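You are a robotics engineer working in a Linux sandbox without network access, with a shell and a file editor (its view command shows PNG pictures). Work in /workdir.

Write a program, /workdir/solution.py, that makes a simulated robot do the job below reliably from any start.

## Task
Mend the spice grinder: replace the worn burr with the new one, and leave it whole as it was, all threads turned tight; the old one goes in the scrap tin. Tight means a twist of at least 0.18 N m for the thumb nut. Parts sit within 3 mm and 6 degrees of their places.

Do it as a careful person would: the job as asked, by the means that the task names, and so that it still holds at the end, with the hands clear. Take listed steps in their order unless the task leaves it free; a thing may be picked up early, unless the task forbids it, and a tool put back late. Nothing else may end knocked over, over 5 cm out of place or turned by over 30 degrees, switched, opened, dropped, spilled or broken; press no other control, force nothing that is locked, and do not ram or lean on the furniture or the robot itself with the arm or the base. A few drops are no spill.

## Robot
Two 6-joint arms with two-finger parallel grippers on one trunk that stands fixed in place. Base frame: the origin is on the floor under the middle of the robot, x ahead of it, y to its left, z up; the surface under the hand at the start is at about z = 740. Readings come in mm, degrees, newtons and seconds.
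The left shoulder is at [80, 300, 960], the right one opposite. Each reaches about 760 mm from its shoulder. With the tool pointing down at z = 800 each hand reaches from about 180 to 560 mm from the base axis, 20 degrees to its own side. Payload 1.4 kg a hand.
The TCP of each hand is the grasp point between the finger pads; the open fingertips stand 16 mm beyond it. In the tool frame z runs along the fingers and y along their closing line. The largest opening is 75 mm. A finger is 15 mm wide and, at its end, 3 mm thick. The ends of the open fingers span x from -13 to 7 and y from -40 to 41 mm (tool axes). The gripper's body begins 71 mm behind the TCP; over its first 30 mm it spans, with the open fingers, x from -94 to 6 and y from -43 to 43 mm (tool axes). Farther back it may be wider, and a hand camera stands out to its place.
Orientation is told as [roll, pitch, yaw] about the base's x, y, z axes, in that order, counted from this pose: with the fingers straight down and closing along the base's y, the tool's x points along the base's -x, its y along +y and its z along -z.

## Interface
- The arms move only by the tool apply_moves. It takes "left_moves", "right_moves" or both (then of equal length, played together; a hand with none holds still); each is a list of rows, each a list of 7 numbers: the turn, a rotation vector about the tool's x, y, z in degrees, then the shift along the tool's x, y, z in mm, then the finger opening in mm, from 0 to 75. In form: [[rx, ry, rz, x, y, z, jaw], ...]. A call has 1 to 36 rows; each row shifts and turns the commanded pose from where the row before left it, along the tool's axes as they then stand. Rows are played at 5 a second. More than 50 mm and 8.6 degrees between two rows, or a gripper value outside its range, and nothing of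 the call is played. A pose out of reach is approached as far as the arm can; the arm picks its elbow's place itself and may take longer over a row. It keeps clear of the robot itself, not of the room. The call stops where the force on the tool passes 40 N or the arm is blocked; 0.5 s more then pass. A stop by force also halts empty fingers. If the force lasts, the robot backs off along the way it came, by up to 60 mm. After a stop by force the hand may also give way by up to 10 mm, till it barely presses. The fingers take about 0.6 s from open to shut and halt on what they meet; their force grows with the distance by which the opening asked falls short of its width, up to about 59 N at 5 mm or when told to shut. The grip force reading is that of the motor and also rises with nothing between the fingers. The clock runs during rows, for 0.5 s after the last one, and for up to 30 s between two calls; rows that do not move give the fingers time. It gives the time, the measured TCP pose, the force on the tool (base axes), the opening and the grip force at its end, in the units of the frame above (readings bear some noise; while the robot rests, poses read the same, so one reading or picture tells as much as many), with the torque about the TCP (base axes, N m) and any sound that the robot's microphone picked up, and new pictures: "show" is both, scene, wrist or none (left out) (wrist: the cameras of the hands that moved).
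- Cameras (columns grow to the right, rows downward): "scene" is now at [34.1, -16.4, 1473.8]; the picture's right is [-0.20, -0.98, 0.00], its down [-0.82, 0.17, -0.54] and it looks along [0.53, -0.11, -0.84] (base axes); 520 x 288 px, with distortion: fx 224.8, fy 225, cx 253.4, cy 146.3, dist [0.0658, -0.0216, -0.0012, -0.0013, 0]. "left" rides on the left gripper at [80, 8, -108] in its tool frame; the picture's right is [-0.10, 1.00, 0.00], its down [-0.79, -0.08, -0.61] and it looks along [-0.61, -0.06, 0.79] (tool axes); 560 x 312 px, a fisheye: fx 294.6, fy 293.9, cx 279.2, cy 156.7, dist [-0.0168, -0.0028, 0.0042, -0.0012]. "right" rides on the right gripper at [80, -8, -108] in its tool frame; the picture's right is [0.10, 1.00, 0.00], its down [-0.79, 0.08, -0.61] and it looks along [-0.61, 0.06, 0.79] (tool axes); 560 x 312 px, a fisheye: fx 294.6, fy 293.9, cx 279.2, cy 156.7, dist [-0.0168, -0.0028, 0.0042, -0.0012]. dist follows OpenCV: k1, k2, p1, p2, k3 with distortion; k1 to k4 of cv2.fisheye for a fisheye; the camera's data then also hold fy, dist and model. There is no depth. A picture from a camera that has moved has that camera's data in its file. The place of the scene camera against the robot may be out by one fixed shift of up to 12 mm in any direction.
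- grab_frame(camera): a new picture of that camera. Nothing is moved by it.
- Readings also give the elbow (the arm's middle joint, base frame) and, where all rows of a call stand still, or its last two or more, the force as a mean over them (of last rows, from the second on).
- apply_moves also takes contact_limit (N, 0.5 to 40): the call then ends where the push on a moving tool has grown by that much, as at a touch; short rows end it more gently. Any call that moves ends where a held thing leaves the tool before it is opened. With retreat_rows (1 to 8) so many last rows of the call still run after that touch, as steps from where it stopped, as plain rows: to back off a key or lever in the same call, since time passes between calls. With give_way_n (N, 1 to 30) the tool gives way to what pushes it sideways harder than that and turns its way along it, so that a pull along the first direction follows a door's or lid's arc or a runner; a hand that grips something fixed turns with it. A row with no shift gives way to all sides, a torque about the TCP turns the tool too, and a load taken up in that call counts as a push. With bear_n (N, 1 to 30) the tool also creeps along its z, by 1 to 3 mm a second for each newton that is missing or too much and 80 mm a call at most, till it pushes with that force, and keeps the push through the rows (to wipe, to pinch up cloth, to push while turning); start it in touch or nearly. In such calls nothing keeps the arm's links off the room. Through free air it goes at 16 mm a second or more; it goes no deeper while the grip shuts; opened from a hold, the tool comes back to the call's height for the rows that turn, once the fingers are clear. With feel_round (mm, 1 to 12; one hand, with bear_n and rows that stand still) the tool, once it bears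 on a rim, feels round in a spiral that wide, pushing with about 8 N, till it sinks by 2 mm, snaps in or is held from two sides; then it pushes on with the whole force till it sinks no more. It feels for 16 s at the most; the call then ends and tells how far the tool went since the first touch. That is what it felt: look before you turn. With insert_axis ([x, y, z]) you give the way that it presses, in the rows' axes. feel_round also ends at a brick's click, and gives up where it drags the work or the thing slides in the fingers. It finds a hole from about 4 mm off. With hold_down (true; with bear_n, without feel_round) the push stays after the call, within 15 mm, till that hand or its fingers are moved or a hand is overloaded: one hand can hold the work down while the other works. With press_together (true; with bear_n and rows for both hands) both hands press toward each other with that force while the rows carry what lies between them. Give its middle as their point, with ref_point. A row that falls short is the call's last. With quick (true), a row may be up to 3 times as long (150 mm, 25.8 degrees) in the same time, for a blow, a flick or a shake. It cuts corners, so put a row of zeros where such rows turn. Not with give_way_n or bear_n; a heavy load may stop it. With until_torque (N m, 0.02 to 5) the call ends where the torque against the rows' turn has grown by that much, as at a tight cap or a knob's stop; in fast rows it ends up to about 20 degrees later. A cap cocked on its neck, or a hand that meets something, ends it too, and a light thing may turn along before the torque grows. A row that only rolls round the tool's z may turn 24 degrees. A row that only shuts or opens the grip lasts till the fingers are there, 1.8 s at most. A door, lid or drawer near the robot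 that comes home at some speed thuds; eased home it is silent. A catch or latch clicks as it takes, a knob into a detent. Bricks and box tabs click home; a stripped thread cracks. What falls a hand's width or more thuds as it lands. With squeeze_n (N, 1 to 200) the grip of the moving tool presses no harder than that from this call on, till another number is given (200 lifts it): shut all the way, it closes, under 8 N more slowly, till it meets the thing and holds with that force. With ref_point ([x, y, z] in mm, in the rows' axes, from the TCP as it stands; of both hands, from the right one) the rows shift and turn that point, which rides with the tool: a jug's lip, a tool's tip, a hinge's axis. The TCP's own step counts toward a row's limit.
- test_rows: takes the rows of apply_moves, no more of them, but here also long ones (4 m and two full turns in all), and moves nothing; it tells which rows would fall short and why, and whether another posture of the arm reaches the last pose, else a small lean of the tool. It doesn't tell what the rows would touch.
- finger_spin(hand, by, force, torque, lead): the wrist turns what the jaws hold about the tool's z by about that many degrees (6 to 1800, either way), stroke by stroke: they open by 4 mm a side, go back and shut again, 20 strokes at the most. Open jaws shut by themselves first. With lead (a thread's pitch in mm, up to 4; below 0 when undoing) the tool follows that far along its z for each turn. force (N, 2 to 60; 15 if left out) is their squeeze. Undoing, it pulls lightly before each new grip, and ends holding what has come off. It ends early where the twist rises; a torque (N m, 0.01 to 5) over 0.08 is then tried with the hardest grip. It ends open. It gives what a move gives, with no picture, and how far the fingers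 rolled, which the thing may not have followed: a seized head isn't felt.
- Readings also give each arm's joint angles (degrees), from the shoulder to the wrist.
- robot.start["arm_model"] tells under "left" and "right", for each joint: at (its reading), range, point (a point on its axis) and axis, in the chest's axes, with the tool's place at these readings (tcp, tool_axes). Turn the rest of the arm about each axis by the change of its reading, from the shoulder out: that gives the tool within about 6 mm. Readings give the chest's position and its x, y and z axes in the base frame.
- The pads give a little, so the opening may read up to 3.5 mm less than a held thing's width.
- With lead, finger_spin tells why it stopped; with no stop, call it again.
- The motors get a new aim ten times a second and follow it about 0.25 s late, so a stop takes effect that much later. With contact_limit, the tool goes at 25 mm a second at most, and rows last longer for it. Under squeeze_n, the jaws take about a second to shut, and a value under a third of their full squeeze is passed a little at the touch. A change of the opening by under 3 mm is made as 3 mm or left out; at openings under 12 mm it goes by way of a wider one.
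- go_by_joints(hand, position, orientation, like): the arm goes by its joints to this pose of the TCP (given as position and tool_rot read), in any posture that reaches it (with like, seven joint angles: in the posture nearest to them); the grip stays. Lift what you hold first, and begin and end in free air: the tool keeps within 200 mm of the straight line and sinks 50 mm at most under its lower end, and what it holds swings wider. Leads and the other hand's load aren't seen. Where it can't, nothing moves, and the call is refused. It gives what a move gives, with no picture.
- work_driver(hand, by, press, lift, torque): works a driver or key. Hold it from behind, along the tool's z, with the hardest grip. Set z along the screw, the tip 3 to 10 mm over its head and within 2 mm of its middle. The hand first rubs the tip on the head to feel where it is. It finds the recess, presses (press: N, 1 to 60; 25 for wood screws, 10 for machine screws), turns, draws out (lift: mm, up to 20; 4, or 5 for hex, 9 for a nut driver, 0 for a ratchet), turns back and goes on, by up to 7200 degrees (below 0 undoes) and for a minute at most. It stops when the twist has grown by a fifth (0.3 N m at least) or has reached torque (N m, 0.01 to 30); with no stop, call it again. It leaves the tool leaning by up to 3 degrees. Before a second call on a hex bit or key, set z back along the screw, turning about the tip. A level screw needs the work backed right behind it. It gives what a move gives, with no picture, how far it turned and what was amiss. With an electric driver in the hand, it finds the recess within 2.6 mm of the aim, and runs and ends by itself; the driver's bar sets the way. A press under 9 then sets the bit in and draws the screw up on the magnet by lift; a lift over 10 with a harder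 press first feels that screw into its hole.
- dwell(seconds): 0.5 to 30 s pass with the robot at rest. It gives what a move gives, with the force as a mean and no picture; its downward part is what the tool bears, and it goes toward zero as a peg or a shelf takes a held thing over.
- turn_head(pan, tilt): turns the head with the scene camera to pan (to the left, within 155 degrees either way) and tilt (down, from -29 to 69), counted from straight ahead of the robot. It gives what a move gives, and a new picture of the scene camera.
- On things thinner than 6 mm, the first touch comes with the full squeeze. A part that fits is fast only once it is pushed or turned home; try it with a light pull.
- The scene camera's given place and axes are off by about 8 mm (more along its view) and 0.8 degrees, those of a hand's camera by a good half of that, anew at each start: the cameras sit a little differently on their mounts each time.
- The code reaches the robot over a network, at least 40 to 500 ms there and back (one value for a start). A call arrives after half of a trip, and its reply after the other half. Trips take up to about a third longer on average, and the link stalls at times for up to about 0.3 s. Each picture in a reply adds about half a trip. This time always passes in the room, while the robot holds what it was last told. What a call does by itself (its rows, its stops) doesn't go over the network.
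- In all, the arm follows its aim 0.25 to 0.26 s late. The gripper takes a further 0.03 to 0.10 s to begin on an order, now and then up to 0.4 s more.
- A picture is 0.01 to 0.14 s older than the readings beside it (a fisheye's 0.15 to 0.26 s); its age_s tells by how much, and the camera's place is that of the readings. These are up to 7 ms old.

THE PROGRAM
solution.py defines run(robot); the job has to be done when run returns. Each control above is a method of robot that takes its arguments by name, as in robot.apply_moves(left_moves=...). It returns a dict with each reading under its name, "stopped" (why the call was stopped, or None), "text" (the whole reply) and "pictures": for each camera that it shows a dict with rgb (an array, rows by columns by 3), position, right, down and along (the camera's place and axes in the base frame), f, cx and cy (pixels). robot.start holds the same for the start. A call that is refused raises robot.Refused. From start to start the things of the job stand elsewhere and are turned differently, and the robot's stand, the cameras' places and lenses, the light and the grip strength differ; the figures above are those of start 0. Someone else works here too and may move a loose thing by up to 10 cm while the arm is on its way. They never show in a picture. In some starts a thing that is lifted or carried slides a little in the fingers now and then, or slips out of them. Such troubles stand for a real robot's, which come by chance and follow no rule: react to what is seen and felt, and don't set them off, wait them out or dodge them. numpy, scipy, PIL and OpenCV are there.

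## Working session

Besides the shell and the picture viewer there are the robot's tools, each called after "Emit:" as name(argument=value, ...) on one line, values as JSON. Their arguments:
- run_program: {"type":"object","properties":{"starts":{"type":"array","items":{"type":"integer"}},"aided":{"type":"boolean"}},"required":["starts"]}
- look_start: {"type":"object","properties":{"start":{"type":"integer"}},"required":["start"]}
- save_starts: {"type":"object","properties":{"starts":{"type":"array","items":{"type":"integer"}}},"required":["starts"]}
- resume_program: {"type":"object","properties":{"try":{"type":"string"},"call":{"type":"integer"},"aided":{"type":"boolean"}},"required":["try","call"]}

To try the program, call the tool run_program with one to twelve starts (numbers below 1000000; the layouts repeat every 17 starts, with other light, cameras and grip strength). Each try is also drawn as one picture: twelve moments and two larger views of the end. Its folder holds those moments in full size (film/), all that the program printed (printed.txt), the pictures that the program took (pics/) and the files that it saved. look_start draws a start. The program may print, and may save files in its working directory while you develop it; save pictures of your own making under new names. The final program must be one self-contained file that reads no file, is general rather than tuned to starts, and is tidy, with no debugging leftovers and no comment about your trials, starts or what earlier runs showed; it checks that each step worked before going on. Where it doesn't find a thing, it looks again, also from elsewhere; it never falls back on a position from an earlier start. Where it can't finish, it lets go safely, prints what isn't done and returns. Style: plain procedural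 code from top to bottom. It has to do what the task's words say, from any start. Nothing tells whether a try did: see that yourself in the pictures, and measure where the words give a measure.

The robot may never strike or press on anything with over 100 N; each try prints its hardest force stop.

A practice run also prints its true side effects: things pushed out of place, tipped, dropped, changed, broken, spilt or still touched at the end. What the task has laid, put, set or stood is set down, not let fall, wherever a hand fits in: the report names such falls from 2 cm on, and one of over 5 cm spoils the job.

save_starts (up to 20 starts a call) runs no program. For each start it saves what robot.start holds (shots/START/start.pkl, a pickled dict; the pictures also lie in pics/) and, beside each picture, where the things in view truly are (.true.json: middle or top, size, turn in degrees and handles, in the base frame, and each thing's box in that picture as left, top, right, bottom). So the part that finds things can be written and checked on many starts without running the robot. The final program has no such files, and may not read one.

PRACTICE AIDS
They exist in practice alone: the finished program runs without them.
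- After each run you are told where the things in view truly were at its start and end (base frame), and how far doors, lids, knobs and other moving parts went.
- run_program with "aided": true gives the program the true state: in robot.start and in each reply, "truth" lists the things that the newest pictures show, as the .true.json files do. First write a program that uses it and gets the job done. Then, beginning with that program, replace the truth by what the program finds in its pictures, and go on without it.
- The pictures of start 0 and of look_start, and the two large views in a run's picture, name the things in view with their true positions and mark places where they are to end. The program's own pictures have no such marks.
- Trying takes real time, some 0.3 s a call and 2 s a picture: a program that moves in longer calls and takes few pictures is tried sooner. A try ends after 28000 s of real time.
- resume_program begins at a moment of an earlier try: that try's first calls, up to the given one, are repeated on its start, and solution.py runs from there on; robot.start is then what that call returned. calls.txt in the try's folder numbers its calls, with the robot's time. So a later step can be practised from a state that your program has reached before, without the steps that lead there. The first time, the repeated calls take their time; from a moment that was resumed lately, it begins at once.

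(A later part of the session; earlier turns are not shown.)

```bash
cd /workdir; ls -la dev dev/old; wc -l dev/*.py
```

```text
dev:
total 256
drwxr-xr-x 4 agent agent  4096 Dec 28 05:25 .
drwxr-xr-x 7 agent agent  4096 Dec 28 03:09 ..
drwxr-xr-x 2 agent agent  4096 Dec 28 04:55 __pycache__
-rw-r--r-- 1 agent agent  7745 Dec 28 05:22 arm.py
-rw-r--r-- 1 agent agent  2802 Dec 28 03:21 ba.py
-rw-r--r-- 1 agent agent  3588 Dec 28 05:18 c1.py
-rw-r--r-- 1 agent agent  1453 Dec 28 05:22 c2.py
-rw-r--r-- 1 agent agent  1109 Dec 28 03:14 crop.py
-rw-r--r-- 1 agent agent  4165 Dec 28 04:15 dbg.py
-rw-r--r-- 1 agent agent   958 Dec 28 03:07 e1.py
-rw-r--r-- 1 agent agent  1154 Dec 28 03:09 e2.py
-rw-r--r-- 1 agent agent   889 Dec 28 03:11 e3.py
-rw-r--r-- 1 agent agent   282 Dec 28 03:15 e4.py
-rw-r--r-- 1 agent agent  1834 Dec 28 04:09 f1.py
-rw-r--r-- 1 agent agent  1870 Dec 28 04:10 f2.py
-rw-r--r-- 1 agent agent  6485 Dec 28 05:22 find.py
-rw-r--r-- 1 agent agent  1100 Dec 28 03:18 fing.pkl
-rw-r--r-- 1 agent agent  1630 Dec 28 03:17 fing0.py
-rw-r--r-- 1 agent agent  4082 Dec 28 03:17 fing1.py
-rw-r--r-- 1 agent agent   587 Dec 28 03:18 fing2.py
-rw-r--r-- 1 agent agent  3090 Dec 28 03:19 fing3.py
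-rw-r--r-- 1 agent agent  2382 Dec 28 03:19 fing_b.pkl
-rw-r--r-- 1 agent agent  3932 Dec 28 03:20 g1.pkl
-rw-r--r-- 1 agent agent   949 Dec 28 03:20 g1.py
-rw-r--r-- 1 agent agent  4959 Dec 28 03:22 g2.pkl
-rw-r--r-- 1 agent agent  1519 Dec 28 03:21 g2.py
-rw-r--r-- 1 agent agent   462 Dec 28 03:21 g3.py
-rw-r--r-- 1 agent agent   405 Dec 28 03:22 g4.py
-rw-r--r-- 1 agent agent  1077 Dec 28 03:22 g5.py
-rw-r--r-- 1 agent agent 14629 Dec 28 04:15 job.py
-rw-r--r-- 1 agent agent  2786 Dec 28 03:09 lib0.py
-rw-r--r-- 1 agent agent  1349 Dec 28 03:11 lib1.py
-rw-r--r-- 1 agent agent  4213 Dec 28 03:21 mdl.py
-rw-r--r-- 1 agent agent   731 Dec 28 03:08 mos.py
drwxr-xr-x 2 agent agent  4096 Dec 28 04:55 old
-rw-r--r-- 1 agent agent  4911 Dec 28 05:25 parts.py
-rw-r--r-- 1 agent agent  1477 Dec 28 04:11 r1.py
-rw-r--r-- 1 agent agent  6489 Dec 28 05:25 see.py
-rw-r--r-- 1 agent agent   659 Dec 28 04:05 t1.py
-rw-r--r-- 1 agent agent  1190 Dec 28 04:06 t2.py
-rwxr-xr-x 1 agent agent   115 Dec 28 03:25 use.sh
-rw-r--r-- 1 agent agent 12924 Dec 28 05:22 vis.py
-rw-r--r-- 1 agent agent  4569 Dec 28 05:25 way.py
-rw-r--r-- 1 agent agent  1179 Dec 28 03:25 x1.py
-rw-r--r-- 1 agent agent   992 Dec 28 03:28 x2.py
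-rw-r--r-- 1 agent agent  2121 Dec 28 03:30 x3.py
-rw-r--r-- 1 agent agent  1326 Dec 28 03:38 x4.py
-rw-r--r-- 1 agent agent  2695 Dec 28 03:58 x5.py
-rw-r--r-- 1 agent agent  1911 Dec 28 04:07 x6.py
-rw-r--r-- 1 agent agent  2602 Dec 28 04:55 x7.py

dev/old:
total 68
drwxr-xr-x 2 agent agent  4096 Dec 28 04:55 .
drwxr-xr-x 4 agent agent  4096 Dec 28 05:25 ..
-rw-r--r-- 1 agent agent  7270 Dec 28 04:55 arm.py
-rw-r--r-- 1 agent agent  4165 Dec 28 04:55 dbg.py
-rw-r--r-- 1 agent agent 14629 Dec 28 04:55 job.py
-rw-r--r-- 1 agent agent  4056 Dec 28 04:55 parts.py
-rw-r--r-- 1 agent agent  8092 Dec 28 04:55 see.py
-rw-r--r-- 1 agent agent 12945 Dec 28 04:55 vis.py
   168 dev/arm.py
    45 dev/ba.py
    53 dev/c1.py
    23 dev/c2.py
    19 dev/crop.py
    73 dev/dbg.py
    18 dev/e1.py
    26 dev/e2.py
    13 dev/e3.py
     8 dev/e4.py
    23 dev/f1.py
    31 dev/f2.py
   114 dev/find.py
    19 dev/fing0.py
    62 dev/fing1.py
     9 dev/fing2.py
    50 dev/fing3.py
    14 dev/g1.py
    22 dev/g2.py
     7 dev/g3.py
     9 dev/g4.py
    18 dev/g5.py
   346 dev/job.py
    60 dev/lib0.py
    26 dev/lib1.py
    62 dev/mdl.py
    15 dev/mos.py
   103 dev/parts.py
    22 dev/r1.py
   139 dev/see.py
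    11 dev/t1.py
    23 dev/t2.py
   289 dev/vis.py
   123 dev/way.py
    22 dev/x1.py
    23 dev/x2.py
    38 dev/x3.py
    23 dev/x4.py
    41 dev/x5.py
    32 dev/x6.py
    59 dev/x7.py
  2281 total
```

```bash
cd /workdir/dev; cat vis.py
```

```text
import numpy as np
import cv2
from types import SimpleNamespace
from scipy.spatial import ConvexHull
from scipy.spatial.transform import Rotation


def frame(p=(0, 0, 0), R=np.eye(3)):
    T = np.eye(4)
    T[:3, :3], T[:3, 3] = R, p
    return T


def turn(axis, degrees):
    return Rotation.from_euler(axis, degrees, degrees=True).as_matrix()


def apply(T, points):
    return np.asarray(points, float) @ T[:3, :3].T + T[:3, 3]


def unit(v):
    v = np.asarray(v, float)
    return v / np.maximum(np.linalg.norm(v, axis=-1, keepdims=True), 1e-9)


inv = np.linalg.inv


def camera_pose(pic):
    axes = np.column_stack([pic["right"], pic["down"], pic["along"]])
    return frame(pic["position"], Rotation.from_matrix(axes).as_matrix())


def project(pic, X):
    """Pixels of points given in the camera's frame."""
    k = pic["dist"]
    x, y, z = X[..., 0], X[..., 1], X[..., 2]
    if pic["model"] == "fisheye":
        rho = np.maximum(np.hypot(x, y), 1e-9)
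        t = np.arctan2(rho, z)
        t2 = np.minimum(t * t, 2.0)
        s = t * (1 + t2 * (k[0] + t2 * (k[1] + t2 * (k[2] + t2 * k[3])))) / rho
        u, v = x * s, y * s
    else:
        x, y = x / np.maximum(z, 1e-3), y / np.maximum(z, 1e-3)
        r2 = np.minimum(x * x + y * y, 2.5)
        s = 1 + r2 * (k[0] + r2 * (k[1] + r2 * k[4]))
        u = x * s + 2 * k[2] * x * y + k[3] * (r2 + 2 * x * x)
        v = y * s + 2 * k[3] * x * y + k[2] * (r2 + 2 * y * y)
    return np.stack([pic["cx"] + pic["f"] * u, pic["cy"] + pic["fy"] * v], -1)


def rays(pic, pixels):
    """Unit directions, in the camera's frame, through pixels."""
    K = np.array([[pic["f"], 0, pic["cx"]], [0, pic["fy"], pic["cy"]], [0, 0, 1]])
    uv = np.asarray(pixels, float).reshape(-1, 1, 2)
    undo = cv2.fisheye.undistortPoints if pic["model"] == "fisheye" else cv2.undistortPoints
    xy = undo(uv, K, np.asarray(pic["dist"], float)).reshape(-1, 2)
    return unit(np.column_stack([xy, np.ones(len(xy))]))


def solid(points, colour, creases=True):
    """A convex piece: its bounding planes, and its edges with the two faces that meet there."""
    hull = ConvexHull(points)
    planes = hull.equations
    edges = [(np.delete(hull.simplices[i], k), i, j)
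             for i, row in enumerate(hull.neighbors) for k, j in enumerate(row)
             if i < j and planes[i, :3] @ planes[j, :3] < 0.99999]
    ends = hull.points[np.array([e[0] for e in edges])]
    first, second = planes[[e[1] for e in edges], :3], planes[[e[2] for e in edges], :3]
    middle = (hull.min_bound + hull.max_bound) / 2
    return dict(a=ends[:, 0], b=ends[:, 1], n1=first, n2=second, colour=colour,
                faces=hull.points[hull.simplices],
                sharp=((first * second).sum(1) < 0.5) & creases,
                planes=np.unique(planes.round(5), axis=0), middle=middle,
                radius=np.linalg.norm(hull.points - middle, axis=1).max())


def lathe(profile, colour, at=(0, 0), creases=True, sides=40):
    t = np.arange(sides) * 2 * np.pi / sides
    points = [np.column_stack([at[0] + r * np.cos(t), at[1] + r * np.sin(t), np.full(sides, z)])
              for r, z in profile]
    return solid(np.vstack(points), colour, creases)


def block(low, high, colour, rounding=0.0, creases=True):
    points = []
    steps = np.radians([0, 30, 60, 90])
    octant = np.array([[np.cos(a) * np.cos(b), np.sin(a) * np.cos(b), np.sin(b)] for a in steps for b in steps])
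    for side in np.ndindex(2, 2, 2):
        sign = 2 * np.array(side) - 1
        points.append(np.where(side, high, low) + sign * rounding * (octant - 1))
    return solid(np.unique(np.vstack(points).round(4), axis=0), colour, creases)


def hidden(points, eye, solids):
    """Which points lie behind one of the solids as seen from the eye (all in the solids' frame)."""
    way = eye - points
    length = np.linalg.norm(way, axis=1)
    way = way / length[:, None]
    out = np.zeros(len(points), bool)
    for s in solids:
        near = np.flatnonzero(np.linalg.norm(np.cross(s["middle"] - points, way), axis=1) < s["radius"])
        normals, offsets = s["planes"][:, :3], s["planes"][:, 3] + 0.15
        slope = way[near] @ normals.T
        slope[np.abs(slope) < 1e-9] = 1e-9
        t = -(points[near] @ normals.T + offsets) / slope
        enter = np.maximum(np.where(slope < 0, t, -1e9).max(1), 0)
        leave = np.minimum(np.where(slope > 0, t, 1e9).min(1), length[near])
        out[near] |= enter < leave
    return out


def outline(solids, eye, spacing=0.012):
    """Points along the edges that can show from the eye: place, direction, outward normal, colour."""
    found = []
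    for index, s in enumerate(solids):
        if s["colour"] is None:
            continue
        front1, front2 = (((eye - s["a"]) * s[n]).sum(1) > 0 for n in ("n1", "n2"))
        rim = front1 != front2
        use = np.flatnonzero(rim | (front1 & front2 & s["sharp"]))
        a, d = s["a"][use], s["b"][use] - s["a"][use]
        angle = np.linalg.norm(np.cross(unit(a - eye), unit(a + d - eye)), axis=1)
        total = np.concatenate([[0], np.cumsum(angle)])
        marks = np.arange(spacing / 2, total[-1], spacing)
        k = np.searchsorted(total, marks) - 1
        place = a[k] + d[k] * ((marks - total[k]) / angle[k])[:, None]
        found.append(np.column_stack([place, unit(d[k]), unit(s["n1"] + s["n2"])[use][k],
                                      np.where(rim[use][k], s["colour"], 0), np.full(len(k), index)]))
    return np.vstack(found)


def sample(image, uv):
    shape = uv.shape[:-1]
    flat = uv.reshape(shape[0], -1, 2).astype(np.float32)
    return cv2.remap(image, flat[..., 0], flat[..., 1], cv2.INTER_CUBIC,
                     borderMode=cv2.BORDER_REPLICATE).reshape(*shape, -1)


GREEN, BRASS, STEEL, WHITE, DARK, RED, PALE, WOOD, OTHER = range(1, 10)
TONES = np.array([[0.33, 0.33, 0.33], [1.0, -1.0, 0.0], [0.5, 0.5, -1.0]], np.float32)


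def tones(pic, blur):
    """The picture as brightness and two colour differences, smoothed."""
    if ("tones", blur) not in pic:
        planes = cv2.GaussianBlur(pic["rgb"].astype(np.float32), (0, 0), blur)
        pic["tones", blur] = planes @ TONES.T
    return pic["tones", blur]


def moved(T, step, pivot):
    """T after a shift (mm) and a turn (degrees) about the pivot, both in the outer frame's axes."""
    R = Rotation.from_rotvec(step[3:], degrees=True).as_matrix()
    return frame(pivot + step[:3] - R @ pivot, R) @ T


def visible(solids, T, view, spacing=0.012):
    """The outline of the solids at T that the view can see."""
    pic, C, others = view
    eye = apply(inv(T), C[:3, 3])
    marks = outline(solids, eye, spacing)
    X = apply(inv(C) @ T, marks[:, :3])
    uv = project(pic, X)
    height, width = pic["rgb"].shape[:2]
    marks = marks[(X[:, 2] > 5) & (uv > 3).all(1) & (uv < [width - 4, height - 4]).all(1)]
    marks = marks[~hidden(marks[:, :3], eye, solids)]
    for other, place in others:
        marks = marks[~hidden(apply(inv(place) @ T, marks[:, :3]), apply(inv(place), C[:3, 3]), other)]
    way = unit(marks[:, :3] - eye)
    aside = unit(np.cross(way, marks[:, 3:6]))
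    aside *= np.sign((aside * marks[:, 6:9]).sum(1))[:, None]
    beyond = eye + 3 * (marks[:, :3] + 0.8 * aside - eye)
    for colour in np.unique(marks[marks[:, 9] > 0, 9]):
        alike = np.flatnonzero(marks[:, 9] == colour)
        marks[alike[hidden(beyond[alike], eye, [s for s in solids if s["colour"] == colour])], 9] = 0
    return marks


def in_picture(marks, T, view):
    """Pixels of outline points, with their tangents and outward normals there."""
    pic, C = view[:2]
    M = inv(C) @ T
    uv = project(pic, apply(M, marks[:, :3]))
    along = unit(project(pic, apply(M, marks[:, :3] + 0.2 * marks[:, 3:6])) - uv)
    normal = along[:, ::-1] * [1, -1]
    outward = project(pic, apply(M, marks[:, :3] + 0.2 * marks[:, 6:9])) - uv
    return uv, along, normal * np.where((normal * outward).sum(1) < 0, -1, 1)[:, None]


def edge_strength(inner, outer):
    """How much a step from the inner to the outer colour looks like an edge."""
    level = 0.5 * (inner[..., 0] + outer[..., 0]) + 30
    step = np.linalg.norm(outer - inner, axis=-1) / level
    return step ** 2 / (step ** 2 + 0.12 ** 2)


def edges_near(pic, uv, along, normal, reach):
    """Along each normal: the offsets of the edges within reach, and how well each fits."""
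    s = np.arange(-reach - 2, reach + 2.01, 0.5)
    line = uv[:, None] + s[None, :, None] * normal[:, None]
    image = tones(pic, 0.6)
    profile = sum(sample(image, line + k * along[:, None]) for k in (-1.5, 0, 1.5)) / 3
    slope = np.linalg.norm(profile[:, 5:-1] - profile[:, 1:-5], axis=2)
    before, here, after = slope[:, :-2], slope[:, 1:-1], slope[:, 2:]
    peak = (here > before) & (here >= after)
    shift = 0.25 * (before - after) / np.minimum(before - 2 * here + after, -1e-6)
    strength = edge_strength(profile[:, 1:-7], profile[:, 7:-1]) * peak
    return s[4:-4] + np.clip(shift, -0.3, 0.3), strength


def refine(solids, T0, spread, views, pivot=None, start=None, widths=(3, 2, 1.3, 0.8, 0.6)):
    """Fits the pose of the solids to the edges in the views, starting from a belief about it.

    spread is the covariance of that belief (mm and degrees about the pivot).
    Returns the pose, the share of the outline that lies on edges, and the covariance of the pose."""
    pivot = T0[:3, 3] if pivot is None else pivot
    x = np.zeros(6) if start is None else np.array(start, float)
    belief = inv(spread)
    info, share = belief, 0.0
    for width in widths:
        T = moved(T0, x, pivot)
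        seen = []
        for view in views:
            marks = visible(solids, T, view)
            if len(marks):
                uv, along, normal = in_picture(marks, T, view)
                seen.append((view, marks, uv, normal, *edges_near(view[0], uv, along, normal, 2.5 * width + 1)))
        if not seen:
            return T, 0.0, spread
        for _ in range(4):
            poses = [moved(T0, x + d, pivot) for d in np.vstack([np.zeros(6), 0.01 * np.eye(6)])]
            info, pull, hits, count = belief.copy(), -belief @ x, 0.0, 0
            for view, marks, uv, normal, offset, strength in seen:
                d = [((project(view[0], apply(inv(view[1]) @ P, marks[:, :3])) - uv) * normal).sum(1) for P in poses]
                J = (np.array(d[1:]) - d[0]).T / 0.01
                miss = offset - d[0][:, None]
                like = strength * np.exp(-0.5 * (miss / width) ** 2)
                total = like.sum(1)
                weight = total / (total + 0.15) * np.where(marks[:, 9] > 0, 1, 0.3) / (2 * width) ** 2
                info += J.T @ (J * weight[:, None])
                pull += J.T @ (weight * (like * miss).sum(1) / (total + 1e-9))
                hits, count = hits + like.max(1)[marks[:, 9] > 0].sum(), count + (marks[:, 9] > 0).sum()
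            x += np.linalg.solve(info, pull)
            share = hits / max(count, 1)
    return moved(T0, x, pivot), share, inv(info)


def search(solids, T0, spread, views, pivot=None, tries=4000, keep=4):
    """Like refine, for a vague belief: tries many poses and refines the best few."""
    pivot = T0[:3, 3] if pivot is None else pivot
    root = np.linalg.cholesky(spread)
    random = np.random.default_rng(0)
    seen = [(view, visible(solids, T0, view, 0.03)) for view in views]
    seen = [(view, marks[marks[:, 9] > 0]) for view, marks in seen if (marks[:, 9] > 0).any()]
    if not seen:
        return T0, 0.0, spread

    def scores(z, blur):
        x = z @ root.T
        R = Rotation.from_rotvec(x[:, 3:], degrees=True).as_matrix()
        total, count = 0, 0
        for view, marks in seen:
            pic, C = view[:2]
            points = (apply(T0, marks[:, :3]) - pivot) @ R.transpose(0, 2, 1) + (pivot + x[:, :3])[:, None]
            uv = project(pic, apply(inv(C), points))
            gap = 1.2 * blur * in_picture(marks, T0, view)[2]
            image = tones(pic, blur)
            total = total + edge_strength(sample(image, uv - gap), sample(image, uv + gap)).sum(1)
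            count += len(marks)
        return total / count - 0.002 * (z * z).sum(1)

    z = 1.2 * random.standard_normal((tries, 6))
    for blur, jitter in ((3.0, 0.3), (2.0, 0.15), (1.4, 0.07)):
        z = z[np.argsort(-scores(z, blur))[:tries // 100]]
        z = np.vstack([z, np.repeat(z, 40, axis=0) + jitter * random.standard_normal((40 * len(z), 6))])
    z = z[np.argsort(-scores(z, 1.0))]
    picked = [z[0]]
    for candidate in z[1:400]:
        if len(picked) < keep and min(np.linalg.norm(candidate - p) for p in picked) > 0.8:
            picked.append(candidate)
    fits = [refine(solids, T0, spread, views, pivot, root @ p) for p in picked]
    return max(fits, key=lambda fit: fit[1])


def doubt(shift, tilt):
    return np.diag(np.concatenate([np.broadcast_to(shift, 3), np.broadcast_to(tilt, 3)]).astype(float) ** 2)
```

```bash
cd /workdir/dev; cat arm.py parts.py
```

```text
from vis import *
import dbg
from dbg import log

DOWN = np.diag([-1.0, 1.0, -1.0])
JOINT_RANGE = np.array([[-148, 173], [-88, 118], [22, 175], [-88, 88], [2, 178], [-118, 118]], float)
WRIST = np.array([-44.0, 0.0, -166.3])
UPPER_ARM, FOREARM = np.array([0.0, 0.0, 264.0]), np.array([245.0, 0.0, 60.0])


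class Trouble(Exception):
    """A step did not work. Its arguments say why, and which things have to be looked for anew."""


def shoulder(hand):
    side = 1 if hand == "right" else -1
    return side, np.array([60.0, -300.0 * side, 960.0])


def forward(hand, q):
    """The tool's pose at these joint angles."""
    side, base = shoulder(hand)
    tilt = turn("y", q[1] + q[2] + q[3] - 180)
    wrist = tilt @ turn("x", -side * (q[4] - 90)) @ turn("z", -side * q[5])
    p = [20, 0, 0] + turn("y", q[1]) @ UPPER_ARM + turn("y", q[1] + q[2] - 90) @ FOREARM
    p += tilt @ [0, 0, -74] + wrist @ WRIST
    swing = turn("z", side * q[0])
    return frame(base + swing @ p, swing @ wrist @ DOWN)


def backward(hand, T):
    """The joint angles for a pose of the tool, or None if it is out of reach."""
    side, base = shoulder(hand)
    wrist = apply(T, WRIST) - base
    swing = np.degrees(np.arctan2(wrist[1], wrist[0]))
    tilt, lean, roll = Rotation.from_matrix(turn("z", -swing) @ T[:3, :3] @ DOWN).as_euler("YXZ", degrees=True)
    x, _, z = turn("z", -swing) @ wrist + turn("y", tilt) @ [0, 0, 74] - [20, 0, 0]
    upper, fore = np.linalg.norm(UPPER_ARM), np.linalg.norm(FOREARM)
    cosine = (x * x + z * z - upper ** 2 - fore ** 2) / (2 * upper * fore)
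    if abs(cosine) > 1:
        return None
    bend = np.arccos(cosine)
    lift = np.degrees(np.arctan2(x, z) - np.arctan2(fore * np.sin(bend), upper + fore * cosine))
    elbow = np.degrees(bend + np.arctan2(FOREARM[2], FOREARM[0]))
    return np.array([side * swing, lift, elbow, tilt + 180 - lift - elbow, 90 - side * lean, -side * roll])


def read_pose(reply, hand):
    R = Rotation.from_euler("xyz", reply[hand + "_tool_rot"], degrees=True).as_matrix()
    return frame(reply[hand + "_position"], R @ DOWN)


def new_arm(robot, hand):
    """What is known about the arm: its aim and readings, their errors, and what it holds."""
    aim = read_pose(robot.start, hand)
    return SimpleNamespace(robot=robot, hand=hand, reply=robot.start, aim=aim, q=backward(hand, aim),
                           jaw=75.0, width=robot.start[hand + "_grip_width"], held=None, grip=None, span=None,
                           side=np.ones(6), bias=np.zeros(6), empty_bias=None, offset=np.zeros(6), shift=np.zeros(3),
                           eye=inv(aim) @ camera_pose(robot.start["pictures"][hand]))


def tool_pose(arm, q=None):
    """Where the tool truly is at these readings."""
    return frame(arm.shift) @ forward(arm.hand, (arm.q if q is None else q) + arm.offset)


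def readings_for(arm, T):
    q = backward(arm.hand, frame(-arm.shift) @ T)
    return None if q is None else q - arm.offset


def reachable(arm, T, margin=5):
    """Whether the joints stay that many degrees inside their range, and the camera clear of the robot's stand."""
    q, eye = readings_for(arm, T), (T @ arm.eye)[:3, 3]
    if q is None or (eye[0] < 192 + 2 * margin and eye[2] < 940):
        return False
    return min((q - JOINT_RANGE[:, 0]).min(), (JOINT_RANGE[:, 1] - q).min()) > margin


def gap(A, B):
    """The shift and the turn, in the outer frame's axes, that lead from B to A."""
    turned = Rotation.from_matrix(A[:3, :3] @ B[:3, :3].T).as_rotvec(degrees=True)
    return np.concatenate([A[:3, 3] - B[:3, 3], turned])


def line(A, B, step, turn_step=6.5):
    """Poses along the straight way from A to B, without A."""
    way = gap(B, A)
    count = int(max(np.linalg.norm(way[:3]) / step, np.linalg.norm(way[3:]) / turn_step)) + 1
    return [moved(A, way * k / count, A[:3, 3]) for k in range(1, count + 1)]


def friction(q):
    """By how many degrees each joint trails its aim when it turns."""
    return np.array([0.33, max(0.35, 0.65 + 0.95 * np.sin(np.radians(q[1]))), 0.87, 0.72, 0.65, 0.66])


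def play(arm, aims, rest=0, **options):
    """Sends the tool's aim through these poses, one a row, and takes the readings."""
    rows = []
    for aim in aims:
        for T in line(arm.aim, aim, 48, 8.4):
            step = gap(inv(arm.aim) @ T, np.eye(4))
            rows.append([*map(float, step[3:]), *map(float, step[:3]), float(arm.jaw)])
            arm.aim = T
    rows += [[0, 0, 0, 0, 0, 0, float(arm.jaw)]] * rest
    for first in range(0, len(rows), 36):
        arm.reply = arm.robot.apply_moves(**{arm.hand + "_moves": rows[first:first + 36]}, **options)
        arm.q = backward(arm.hand, read_pose(arm.reply, arm.hand))
        arm.width = arm.reply[arm.hand + "_grip_width"]
        dbg.trace(arm, rows[first:first + 36], first + 36 >= len(rows), backward(arm.hand, arm.aim))
        if arm.reply["stopped"] or "out of reach" in arm.reply["text"]:
            log("STOPPED", arm.reply["stopped"], arm.reply["text"][-400:].replace("\n", " | "))
            arm.aim = read_pose(arm.reply, arm.hand)
            raise Trouble("the arm was stopped (%s)" % arm.reply["stopped"])


def follow(arm, poses, rest=3, free=True):
    """Leads the tool through true poses, aiming each joint ahead by what its friction holds back.

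    After a move through free air, what the joints still lag teaches the sag under the present load."""
    here, before = arm.q.copy(), arm.q
    lead = backward(arm.hand, arm.aim) - here
    run, aims = np.zeros(6), []
    for T in poses:
        if not reachable(arm, T, -2):
            raise Trouble("a place is out of the arm's reach")
        step = readings_for(arm, T) - here
        step[np.abs(step) < 0.06] = 0
        here += step
        arm.side = np.where(step == 0, arm.side, np.sign(step))
        run = np.where(step * run < 0, step, run + step)
        lead = np.where(step == 0, lead, arm.bias + arm.side * friction(here))
        aims.append(forward(arm.hand, here + lead))
    play(arm, aims, rest)
    if free:
        late = np.clip(here - arm.q, -1.5, 1.5)
        sure = (run != 0) & ((np.abs(run) > 1) & (np.abs(arm.q - before) > 0.1) | (late * run < 0))
        arm.bias += sure * (late - np.clip(0.5 * late, -0.15, 0.15))


def move(arm, T, step=5, **options):
    follow(arm, line(tool_pose(arm), T, step), **options)


def settle(arm, T, tolerance):
    """Creeps up to a point in free air with the elbow and the wrist, whose friction costs the least way."""
    if np.linalg.norm(gap(T, tool_pose(arm))[:3]) > 4:
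        move(arm, T)
    weight, slack = np.array([1, 1, 0.5]), np.zeros(6)
    for _ in range(6):
        here, before = tool_pose(arm), arm.q
        miss = weight * gap(T, here)[:3]
        if np.linalg.norm(miss) < tolerance:
            break
        J = np.array([weight * gap(tool_pose(arm, arm.q + d), here)[:3] for d in 0.1 * np.eye(6)]).T / 0.1
        options = []
        for joints in ([3], [4], [2], [3, 4], [2, 4], [2, 3], [2, 3, 4]):
            step = np.zeros(6)
            step[joints] = np.linalg.solve(J[:, joints].T @ J[:, joints] + 0.5 * np.eye(len(joints)), J[:, joints].T @ miss)
            options.append((np.linalg.norm(J @ step - miss) + 0.15 * len(joints) + 0.2 * (step * arm.side < 0).sum(), step))
        step = min(options, key=lambda option: option[0])[1]
        way = np.sign(step)
        slack = np.where(way == -arm.side, 1.35 * friction(arm.q), slack)
        arm.side = np.where(way == 0, arm.side, way)
        play(arm, [forward(arm.hand, backward(arm.hand, arm.aim) + 0.9 * step + way * slack)], 2)
        slack = np.where((way != 0) & (way * (arm.q - before) < 0.3 * np.abs(step)), 0.12, 0)
    log("  settle", _, gap(tool_pose(arm), T))
from arm import *

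TABLE = 740.0
SEAT = {"worn burr": 72.0, "new burr": 72.0, "ring": 72.0, "hopper": 78.0, "crank": 152.0, "nut": 166.0}
SHAFT_TOP = 176.0


def finger(side, slider):
    tip = [(7.1, 0, 16), (7.1, 2.8, 16), (-5.5, 0, 16.3), (-5.5, 2, 16.3)]
    middle = [(7.1, 0, -9.7), (7.1, 7, -9.7), (-24.1, 0, -9.7), (-24.1, 2, -9.7)]
    root = [(7.1, 0, -51.4), (7.1, 23.9, -51.4), (-51, 0, -51.4), (-51, 2, -51.4)]
    mount = [(x, y, z) for x in (7.2, -60) for y in (0, 25) for z in (-51, -72)]
    pieces = [(tip + middle, DARK), (middle + root, DARK), (mount, None)]
    if slider:
        pieces.append(([(x, y, z) for x in (7, -20) for y in (-34.7, 20.6) for z in (-62.6, -75)], DARK))
    return [solid(np.array(points) * [1, side, 1], colour, False) for points, colour in pieces]


FINGERS = {1: finger(1, False), -1: finger(-1, True)}
PALM = [block((-94, -45, -130), (6, 45, -71.5), None), block((-62, -45, -72), (-22, 45, -61), None)]
WRIST_AND_CAMERA = [block((-90, -45, -260), (2, 45, -130), None), block((62, -30, -150), (108, 14, -112), None)]


def shifted(piece, by):
    planes = piece["planes"].copy()
    planes[:, 3] -= planes[:, :3] @ by
    return dict(piece, planes=planes, **{key: piece[key] + by for key in ("a", "b", "middle", "faces")})


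def gripper(width):
    return PALM + [shifted(piece, np.array([0, side * width / 2, 0])) for side in FINGERS for piece in FINGERS[side]]


def hole(radius, z):
    return lathe([(radius, z - 0.2), (radius, z + 0.05)], OTHER, creases=False)


def burr(colour):
    return [lathe([(16.6, 0), (16.6, 10), (9.4, 23.7)], colour, creases=False), hole(5.9, 23.7)]


SQUARE = [(a * half, b * half, z) for half, z in ((3.9, 151.7), (3.9, 163), (2.75, 165.5)) for a in (-1, 1) for b in (-1, 1)]
BASE = [block((-62, -62, 2.4), (62, 62, 14.4), GREEN, 4),
        block((-49.6, -49.6, 13.4), (49.6, 49.6, 64.4), OTHER, creases=False),
        block((-55.3, -55.3, 63.4), (55.3, 55.3, 72), GREEN, 4.1),
        lathe([(26.9, 72), (26.9, 77.5)], GREEN, creases=False),
        block((-8, -75, 15), (8, -50, 45), None),
        lathe([(5.45, 72), (5.45, 151.7)], STEEL, creases=False, sides=24),
        solid(np.array(SQUARE), STEEL, False),
        lathe([(2.7, 164.5), (2.7, SHAFT_TOP)], STEEL, creases=False, sides=24)]
BASE += [lathe([(3.8, 72), (3.5, 73)], BRASS, (x, y), False, 16) for x in (-42.5, 42.5) for y in (-42.5, 42.5)]
SHAPE = {
    "nut": [lathe([(7.6, 0), (7.6, 6)], BRASS, creases=False), lathe([(12.8, 5), (12.8, 17)], BRASS), hole(3.3, 17)],
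    "crank": [block((-10.8, -10.8, 0), (10.8, 10.8, 14.1), GREEN),
              block((5, -5.9, 0.2), (75.8, 5.9, 5.8), GREEN, 1.5),
              lathe([(6, 5.8), (10.8, 22), (11.5, 27), (11.2, 32), (9.5, 34.8), (6.5, 36)], None, (68.5, 0), False, 24)],
    "hopper": [lathe([(26.85, -0.5), (26.85, 25.8)], BRASS, creases=False),
               lathe([(26.85, 25.8), (45, 55.9)], BRASS),
               lathe([(9.6, 42), (9.6, 74.1)], BRASS)],
    "ring": [lathe([(22.8, 0), (22.8, 29.5)], STEEL), hole(18.1, 29.5)],
    "worn burr": burr(DARK),
    "new burr": burr(WHITE),
    "tin": [block((-53, -43, 0), (53, 43, 2), RED)]
           + [block((x - 1.2, -43, 0), (x + 1.2, 43, 28), RED) for x in (-53.8, 53.8)]
           + [block((-53, y - 1.2, 0), (53, y + 1.2, 28), RED) for y in (-43.8, 43.8)],
    "board": [block((-50, -55, 0), (50, 55, 10), PALE)]}

# The tilts at which a round part can lie on a table, and the same for the crank as turns about its x and y.
RESTS = {"nut": (0, 90, 180), "ring": (0, 90, 180), "hopper": (0, 72, 153), "crank": (0, 90, 180),
         "worn burr": (0, 118, 90, 180, 28), "new burr": (0, 118, 90, 180, 28)}
CRANK_RESTS = ((0, 0), (90, 0), (-90, 0), (180, -15))


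def raised(T, by):
    return frame([0, 0, by]) @ T


def seated(name):
    return [shifted(piece, np.array([0, 0, SEAT[name]])) for piece in SHAPE[name]]


def corners(solids):
    return np.unique(np.vstack([s["faces"].reshape(-1, 3) for s in solids]), axis=0)


def skin(solids, spacing=12):
    """Points spread over the faces of the solids, with all their corners."""
    count = int(100 / spacing)
    shares = np.array([(i, j, count - i - j) for i in range(count + 1) for j in range(count + 1 - i)]) / count
    points = (shares @ np.vstack([s["faces"] for s in solids])).reshape(-1, 3)
    return np.vstack([corners(solids), points[np.unique((points / spacing).round(), axis=0, return_index=True)[1]]])


def clearance(points, things):
    """About how far the points stay from the things, each a list of solids with its pose."""
    least = 100.0
    for solids, T in things:
        local = apply(inv(T), points)
        for s in solids:
            near = local[np.linalg.norm(local - s["middle"], axis=1) < s["radius"] + least]
            if len(near):
                least = min(least, (near @ s["planes"][:, :3].T + s["planes"][:, 3]).max(1).min())
    return least
```

```bash
cd /workdir/dev; cat find.py way.py
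```

```text
from parts import *

# Brightness, red against green and green against blue, as logarithms against the table's: mean and spread.
HUES = {GREEN: ((-0.55, -0.48, -0.2), (0.4, 0.11, 0.09)), BRASS: ((-0.45, 0.03, 0.55), (0.45, 0.13, 0.2)),
        STEEL: ((-0.2, -0.21, -0.17), (0.4, 0.06, 0.06)), WHITE: ((0.45, -0.27, -0.26), (0.3, 0.05, 0.06)),
        DARK: ((-1.1, -0.04, 0.0), (0.25, 0.08, 0.09)), RED: ((-0.4, 0.78, -0.13), (0.35, 0.2, 0.1)),
        PALE: ((0.72, -0.2, -0.06), (0.15, 0.05, 0.06)), WOOD: ((-0.05, 0.0, 0.0), (0.25, 0.05, 0.06))}
TABLE_GRID = np.stack(np.meshgrid(np.arange(220, 780, 5.0), np.arange(-760, 300, 5.0), TABLE, indexing="ij"), -1)[:, :, 0]


def pixels_of(view, points):
    """Where points of the room show in a view; those behind the camera land outside the picture."""
    X = apply(inv(view[1]), points)
    return np.where(X[..., 2:] > 5, project(view[0], X), -10)


def pick(image, uv):
    """The values of an image at these pixels, and zero outside it."""
    u, v = np.round(uv[..., 0]).astype(int), np.round(uv[..., 1]).astype(int)
    height, width = image.shape
    return image[v.clip(0, height - 1), u.clip(0, width - 1)] * ((u >= 0) & (u < width) & (v >= 0) & (v < height))


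def paint(view, items, value):
    """An image of things in a view, each piece drawn over those before it with the value for its colour."""
    image = np.zeros(view[0]["rgb"].shape[:2], np.uint8)
    for solids, T in items:
        for s in solids:
            X = apply(inv(view[1]) @ T, np.vstack([s["a"], s["b"], (s["a"] + s["b"]) / 2]))
            if (X[:, 2] > 5).any():
                outline_uv = project(view[0], X[X[:, 2] > 5]).round().astype(np.int32)
                cv2.fillConvexPoly(image, cv2.convexHull(outline_uv), value(s["colour"]))
    return image


def grown(mask, by):
    return cv2.dilate(mask.astype(np.uint8), cv2.getStructuringElement(cv2.MORPH_ELLIPSE, (2 * by + 1, 2 * by + 1))) > 0


def colours_of(shape):
    """The colours by which a shape is told from the rest."""
    colours = {s["colour"] for s in shape} & set(HUES)
    return colours - {STEEL} if len(colours) > 1 else colours


def likeness(view, colours):
    """How much each pixel looks like one of the colours, and where neither the hand nor a known thing can mislead."""
    pic, hand, known = view[0], view[2][:1], view[2][1:]
    hand = grown(paint(view, hand, lambda colour: 1), 3)
    uv = pixels_of(view, TABLE_GRID[16:76, 30:190].reshape(-1, 3))
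    uv = uv[pick(~hand & (paint(view, known, lambda colour: 1) == 0), uv)].round().astype(int)
    logs = np.log(cv2.GaussianBlur(pic["rgb"].astype(np.float32), (0, 0), 0.8) + 10)
    if len(uv) < 20:
        return np.zeros(hand.shape), np.zeros_like(hand)
    hue = (logs - np.median(logs[uv[:, 1], uv[:, 0]], axis=0)) @ np.array([[1 / 3, 1 / 3, 1 / 3], [1, -1, 0], [0, 1, -1]]).T
    fits = {colour: np.exp(-0.5 * (((hue - mean) / spread) ** 2).sum(2)) for colour, (mean, spread) in HUES.items()}
    alike = colours | {STEEL, WHITE} if colours & {STEEL, WHITE} else colours
    own, other = sum(fits[c] for c in colours), sum(fits[c] for c in HUES if c not in alike)
    clear = ~hand & ~grown(paint(view, known, lambda colour: int(colour in alike or colour not in HUES)), 2)
    return own / (own + other + 0.003) * clear, clear


def colour_match(shape, T, views, maps, shifts=np.zeros((1, 3))):
    """For each shift of the pose: how much more the shape's silhouette has its colours than the rim round it."""
    colours, total, seen = colours_of(shape), np.zeros(len(shifts)), 0.0
    for view, (like, clear) in zip(views, maps):
        drawn = paint(view, [(shape, T)], lambda colour: 2 if colour in colours else 1)
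        inside, rim = (np.argwhere(mask)[:, ::-1] for mask in (drawn == 2, grown(drawn, 4) & (drawn == 0)))
        if min(len(inside), len(rim)) > 20:
            way = pixels_of(view, T[:3, 3] + shifts) - pixels_of(view, T[:3, 3])
            inside, rim = (uv[::len(uv) // 200 + 1] + way[:, None] for uv in (inside, rim))
            total += pick(like, inside).mean(1) - 0.7 * pick(like, rim).mean(1)
            seen += pick(clear, inside).mean()
    return total / max(seen, 0.4 * len(views) + 0.2)


def likely_spots(shape, views, maps, count):
    """The places on the table where the views agree on a patch of the shape's colours and size."""
    size = np.ptp(corners(shape), axis=0)
    uvs = [pixels_of(view, TABLE_GRID + [0, 0, size[2] / 2]) for view in views]
    like, clear = (sum(pick(pair[k], uv) for pair, uv in zip(maps, uvs)) for k in (0, 1))
    above, width = like / np.maximum(clear, min(len(views), 1.5)), size[:2].min() / 5
    patch = cv2.GaussianBlur(above, (0, 0), 0.3 * width) - cv2.GaussianBlur(above, (0, 0), 0.9 * width)
    peaks = np.flatnonzero((patch == cv2.dilate(patch, np.ones((7, 7)))) & (patch > 0.02))
    return list(TABLE_GRID.reshape(-1, 3)[peaks[np.argsort(-patch.ravel()[peaks])[:count]]])


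def resting_turns(name):
    """The orientations in which a thing may be met."""
    yaws = [turn("z", yaw) for yaw in range(0, 360, 15)]
    if name == "crank":
        return [yaw @ turn("xy", rest) for rest in CRANK_RESTS for yaw in yaws]
    if name in RESTS:
        return [yaw @ turn("y", tilt) for tilt in RESTS[name] for yaw in (yaws if tilt % 180 else yaws[:1])]
    return yaws if name == "grinder" else yaws[:12]


def best_pose(shape, turns, spots, views, maps, spread):
    """Tries the shape in each orientation round each spot. Gives the pose that fits best, and how well from 0 to 1."""
    points, tried = corners(shape), []
    steps = np.linspace(-1, 1, 13) * (12 + 0.15 * np.ptp(points, axis=0).max())
    shifts = np.array([(x, y, 0) for x in steps for y in steps])
    for spot in spots:
        for R in turns:
            low, high = (points @ R.T).min(0), (points @ R.T).max(0)
            T = frame(spot - [(low[0] + high[0]) / 2, (low[1] + high[1]) / 2, low[2]], R)
            match = colour_match(shape, T, views, maps, shifts)
            tried.append((match.max(), frame(shifts[match.argmax()]) @ T))
    fits = [(np.eye(4), 0.0)]
    for first, T in sorted(tried, key=lambda one: -one[0])[:10]:
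        T, share, _ = refine(shape, T, spread, views, apply(T, points.mean(0)))
        fits.append((T, np.sqrt(share * max(colour_match(shape, T, views, maps)[0], 0))))
        log("    try %.2f -> share %.2f all %.2f" % (first, share, fits[-1][1]), T[:3, 3], T[:3, 2])
    return max(fits, key=lambda fit: fit[1])
from find import *
from functools import lru_cache


def tool_at(p, pitch, yaw):
    """The tool's pose with the closing line level and the fingers leaning ahead by pitch."""
    return frame(p, turn("z", yaw) @ turn("y", -pitch) @ DOWN)


def wrapped(angle):
    return (angle + 180) % 360 - 180


def heading(v):
    return np.degrees(np.arctan2(v[1], v[0]))


def bearing(arm, p):
    return heading(p - shoulder(arm.hand)[1])


def distance(arm, p):
    return np.linalg.norm((p - shoulder(arm.hand)[1])[:2])


def polar(arm, radius, angle, z):
    base = shoulder(arm.hand)[1]
    return np.array([base[0], base[1], z]) + turn("z", angle) @ [radius, 0, 0]


def yaw_of(T):
    return heading(T[:3, 1]) - 90


def tilt_of(T):
    return np.degrees(np.arccos(np.clip(T[2, 2], -1, 1)))


def upright(T):
    return frame(T[:3, 3], turn("z", yaw_of(T)))


def facing(arm, p, pitch, side, back, height):
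    """A pose of the tool that far before and above a point, turned by side from the arm's bearing to it."""
    yaw = bearing(arm, p) + side
    return tool_at(p + turn("z", yaw) @ [-back, 0, height], pitch, yaw)


def grinder_shape(bench, without=()):
    return BASE + [piece for name in bench.fitted if name not in without for piece in seated(name)]


def things(bench, without=()):
    """All that is known to stand on the table, as solids with their poses."""
    loose = [(SHAPE[name], T) for name, T in bench.places.items() if name not in without]
    return loose + ([] if bench.grinder is None or "grinder" in without else [(grinder_shape(bench, without), bench.grinder)])


@lru_cache
def hand_skin(width):
    return np.vstack([skin(gripper(width) + WRIST_AND_CAMERA), skin([s for s in gripper(width) if s["colour"]], 5)])


@lru_cache
def part_skin(name):
    return skin(SHAPE[name], 8)


def hand_points(arm):
    """Points on the hand and on what it holds, in the tool's frame."""
    points = hand_skin(round(max(arm.jaw, arm.width)))
    return np.vstack([points, apply(arm.grip, part_skin(arm.held))]) if arm.held else points


def room(points, T, others):
    """How far the points of the hand at this pose stay from the table and from the other things."""
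    placed = apply(T, points)
    return min(placed[:, 2].min() - TABLE, clearance(placed, others))


def is_free(arm, bench, poses, margin):
    """Whether the hand can take all these poses with that much room round it."""
    points, others = hand_points(arm), things(bench)
    return all(reachable(arm, T, 3) for T in poses) and all(room(points, T, others) > margin for T in poses)


def by_joints(arm, A, B):
    """Poses from A to B on the way along which all joints turn evenly."""
    a, b = readings_for(arm, A), readings_for(arm, B)
    count = int((np.abs(b - a) / [4, 4, 5, 6, 6, 7]).max()) + 1
    return [tool_pose(arm, a + (b - a) * k / count) for k in range(1, count + 1)]


def way_out(arm, T, level, radius):
    """Poses from T straight up to that level, as far as the arm reaches, and then back to that distance from its base."""
    way = [T]
    while True:
        T = way[-1]
        up, back = raised(T, 20), frame(turn("z", bearing(arm, T[:3, 3])) @ [-20, 0, 0]) @ T
        if T[2, 3] < level and reachable(arm, up, 4):
            way.append(up)
        elif distance(arm, T[:3, 3]) > radius and reachable(arm, back, 4):
            way.append(back)
        else:
            return way


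def travel(arm, bench, goal):
    """Goes to a pose by the lowest way that stays clear of the things on the table."""
    start = tool_pose(arm)
    far = abs(bearing(arm, goal[:3, 3]) - bearing(arm, start[:3, 3])) > 12
    points, others = hand_points(arm), things(bench)
    for margin in (20, 10):
        for level in np.arange(min(start[2, 3], goal[2, 3]), 1080, 20):
            out, back = (way_out(arm, T, level, 490 if far else 800) for T in (start, goal))
            aloft = [tool_at(polar(arm, 330, bearing(arm, T[:3, 3]), level), 25, bearing(arm, T[:3, 3])) for T in (start, goal)]
            for via in ([], aloft) if level > 1000 else ([],):
                stops = [out[-1]] + via + [back[-1]]
                across = [T for A, B in zip(stops, stops[1:]) for T in by_joints(arm, A, B)]
                if is_free(arm, bench, across, margin) and all(room(points, T, others) > 2 for T in out[2:] + back[2:]):
                    log("  travel", margin, int(level), len(via), goal[:3, 3], len(out), len(across), len(back))
                    return follow(arm, out[1:] + across + back[::-1][1:], 5)
    raise Trouble("there is no clear way for the hand")
```

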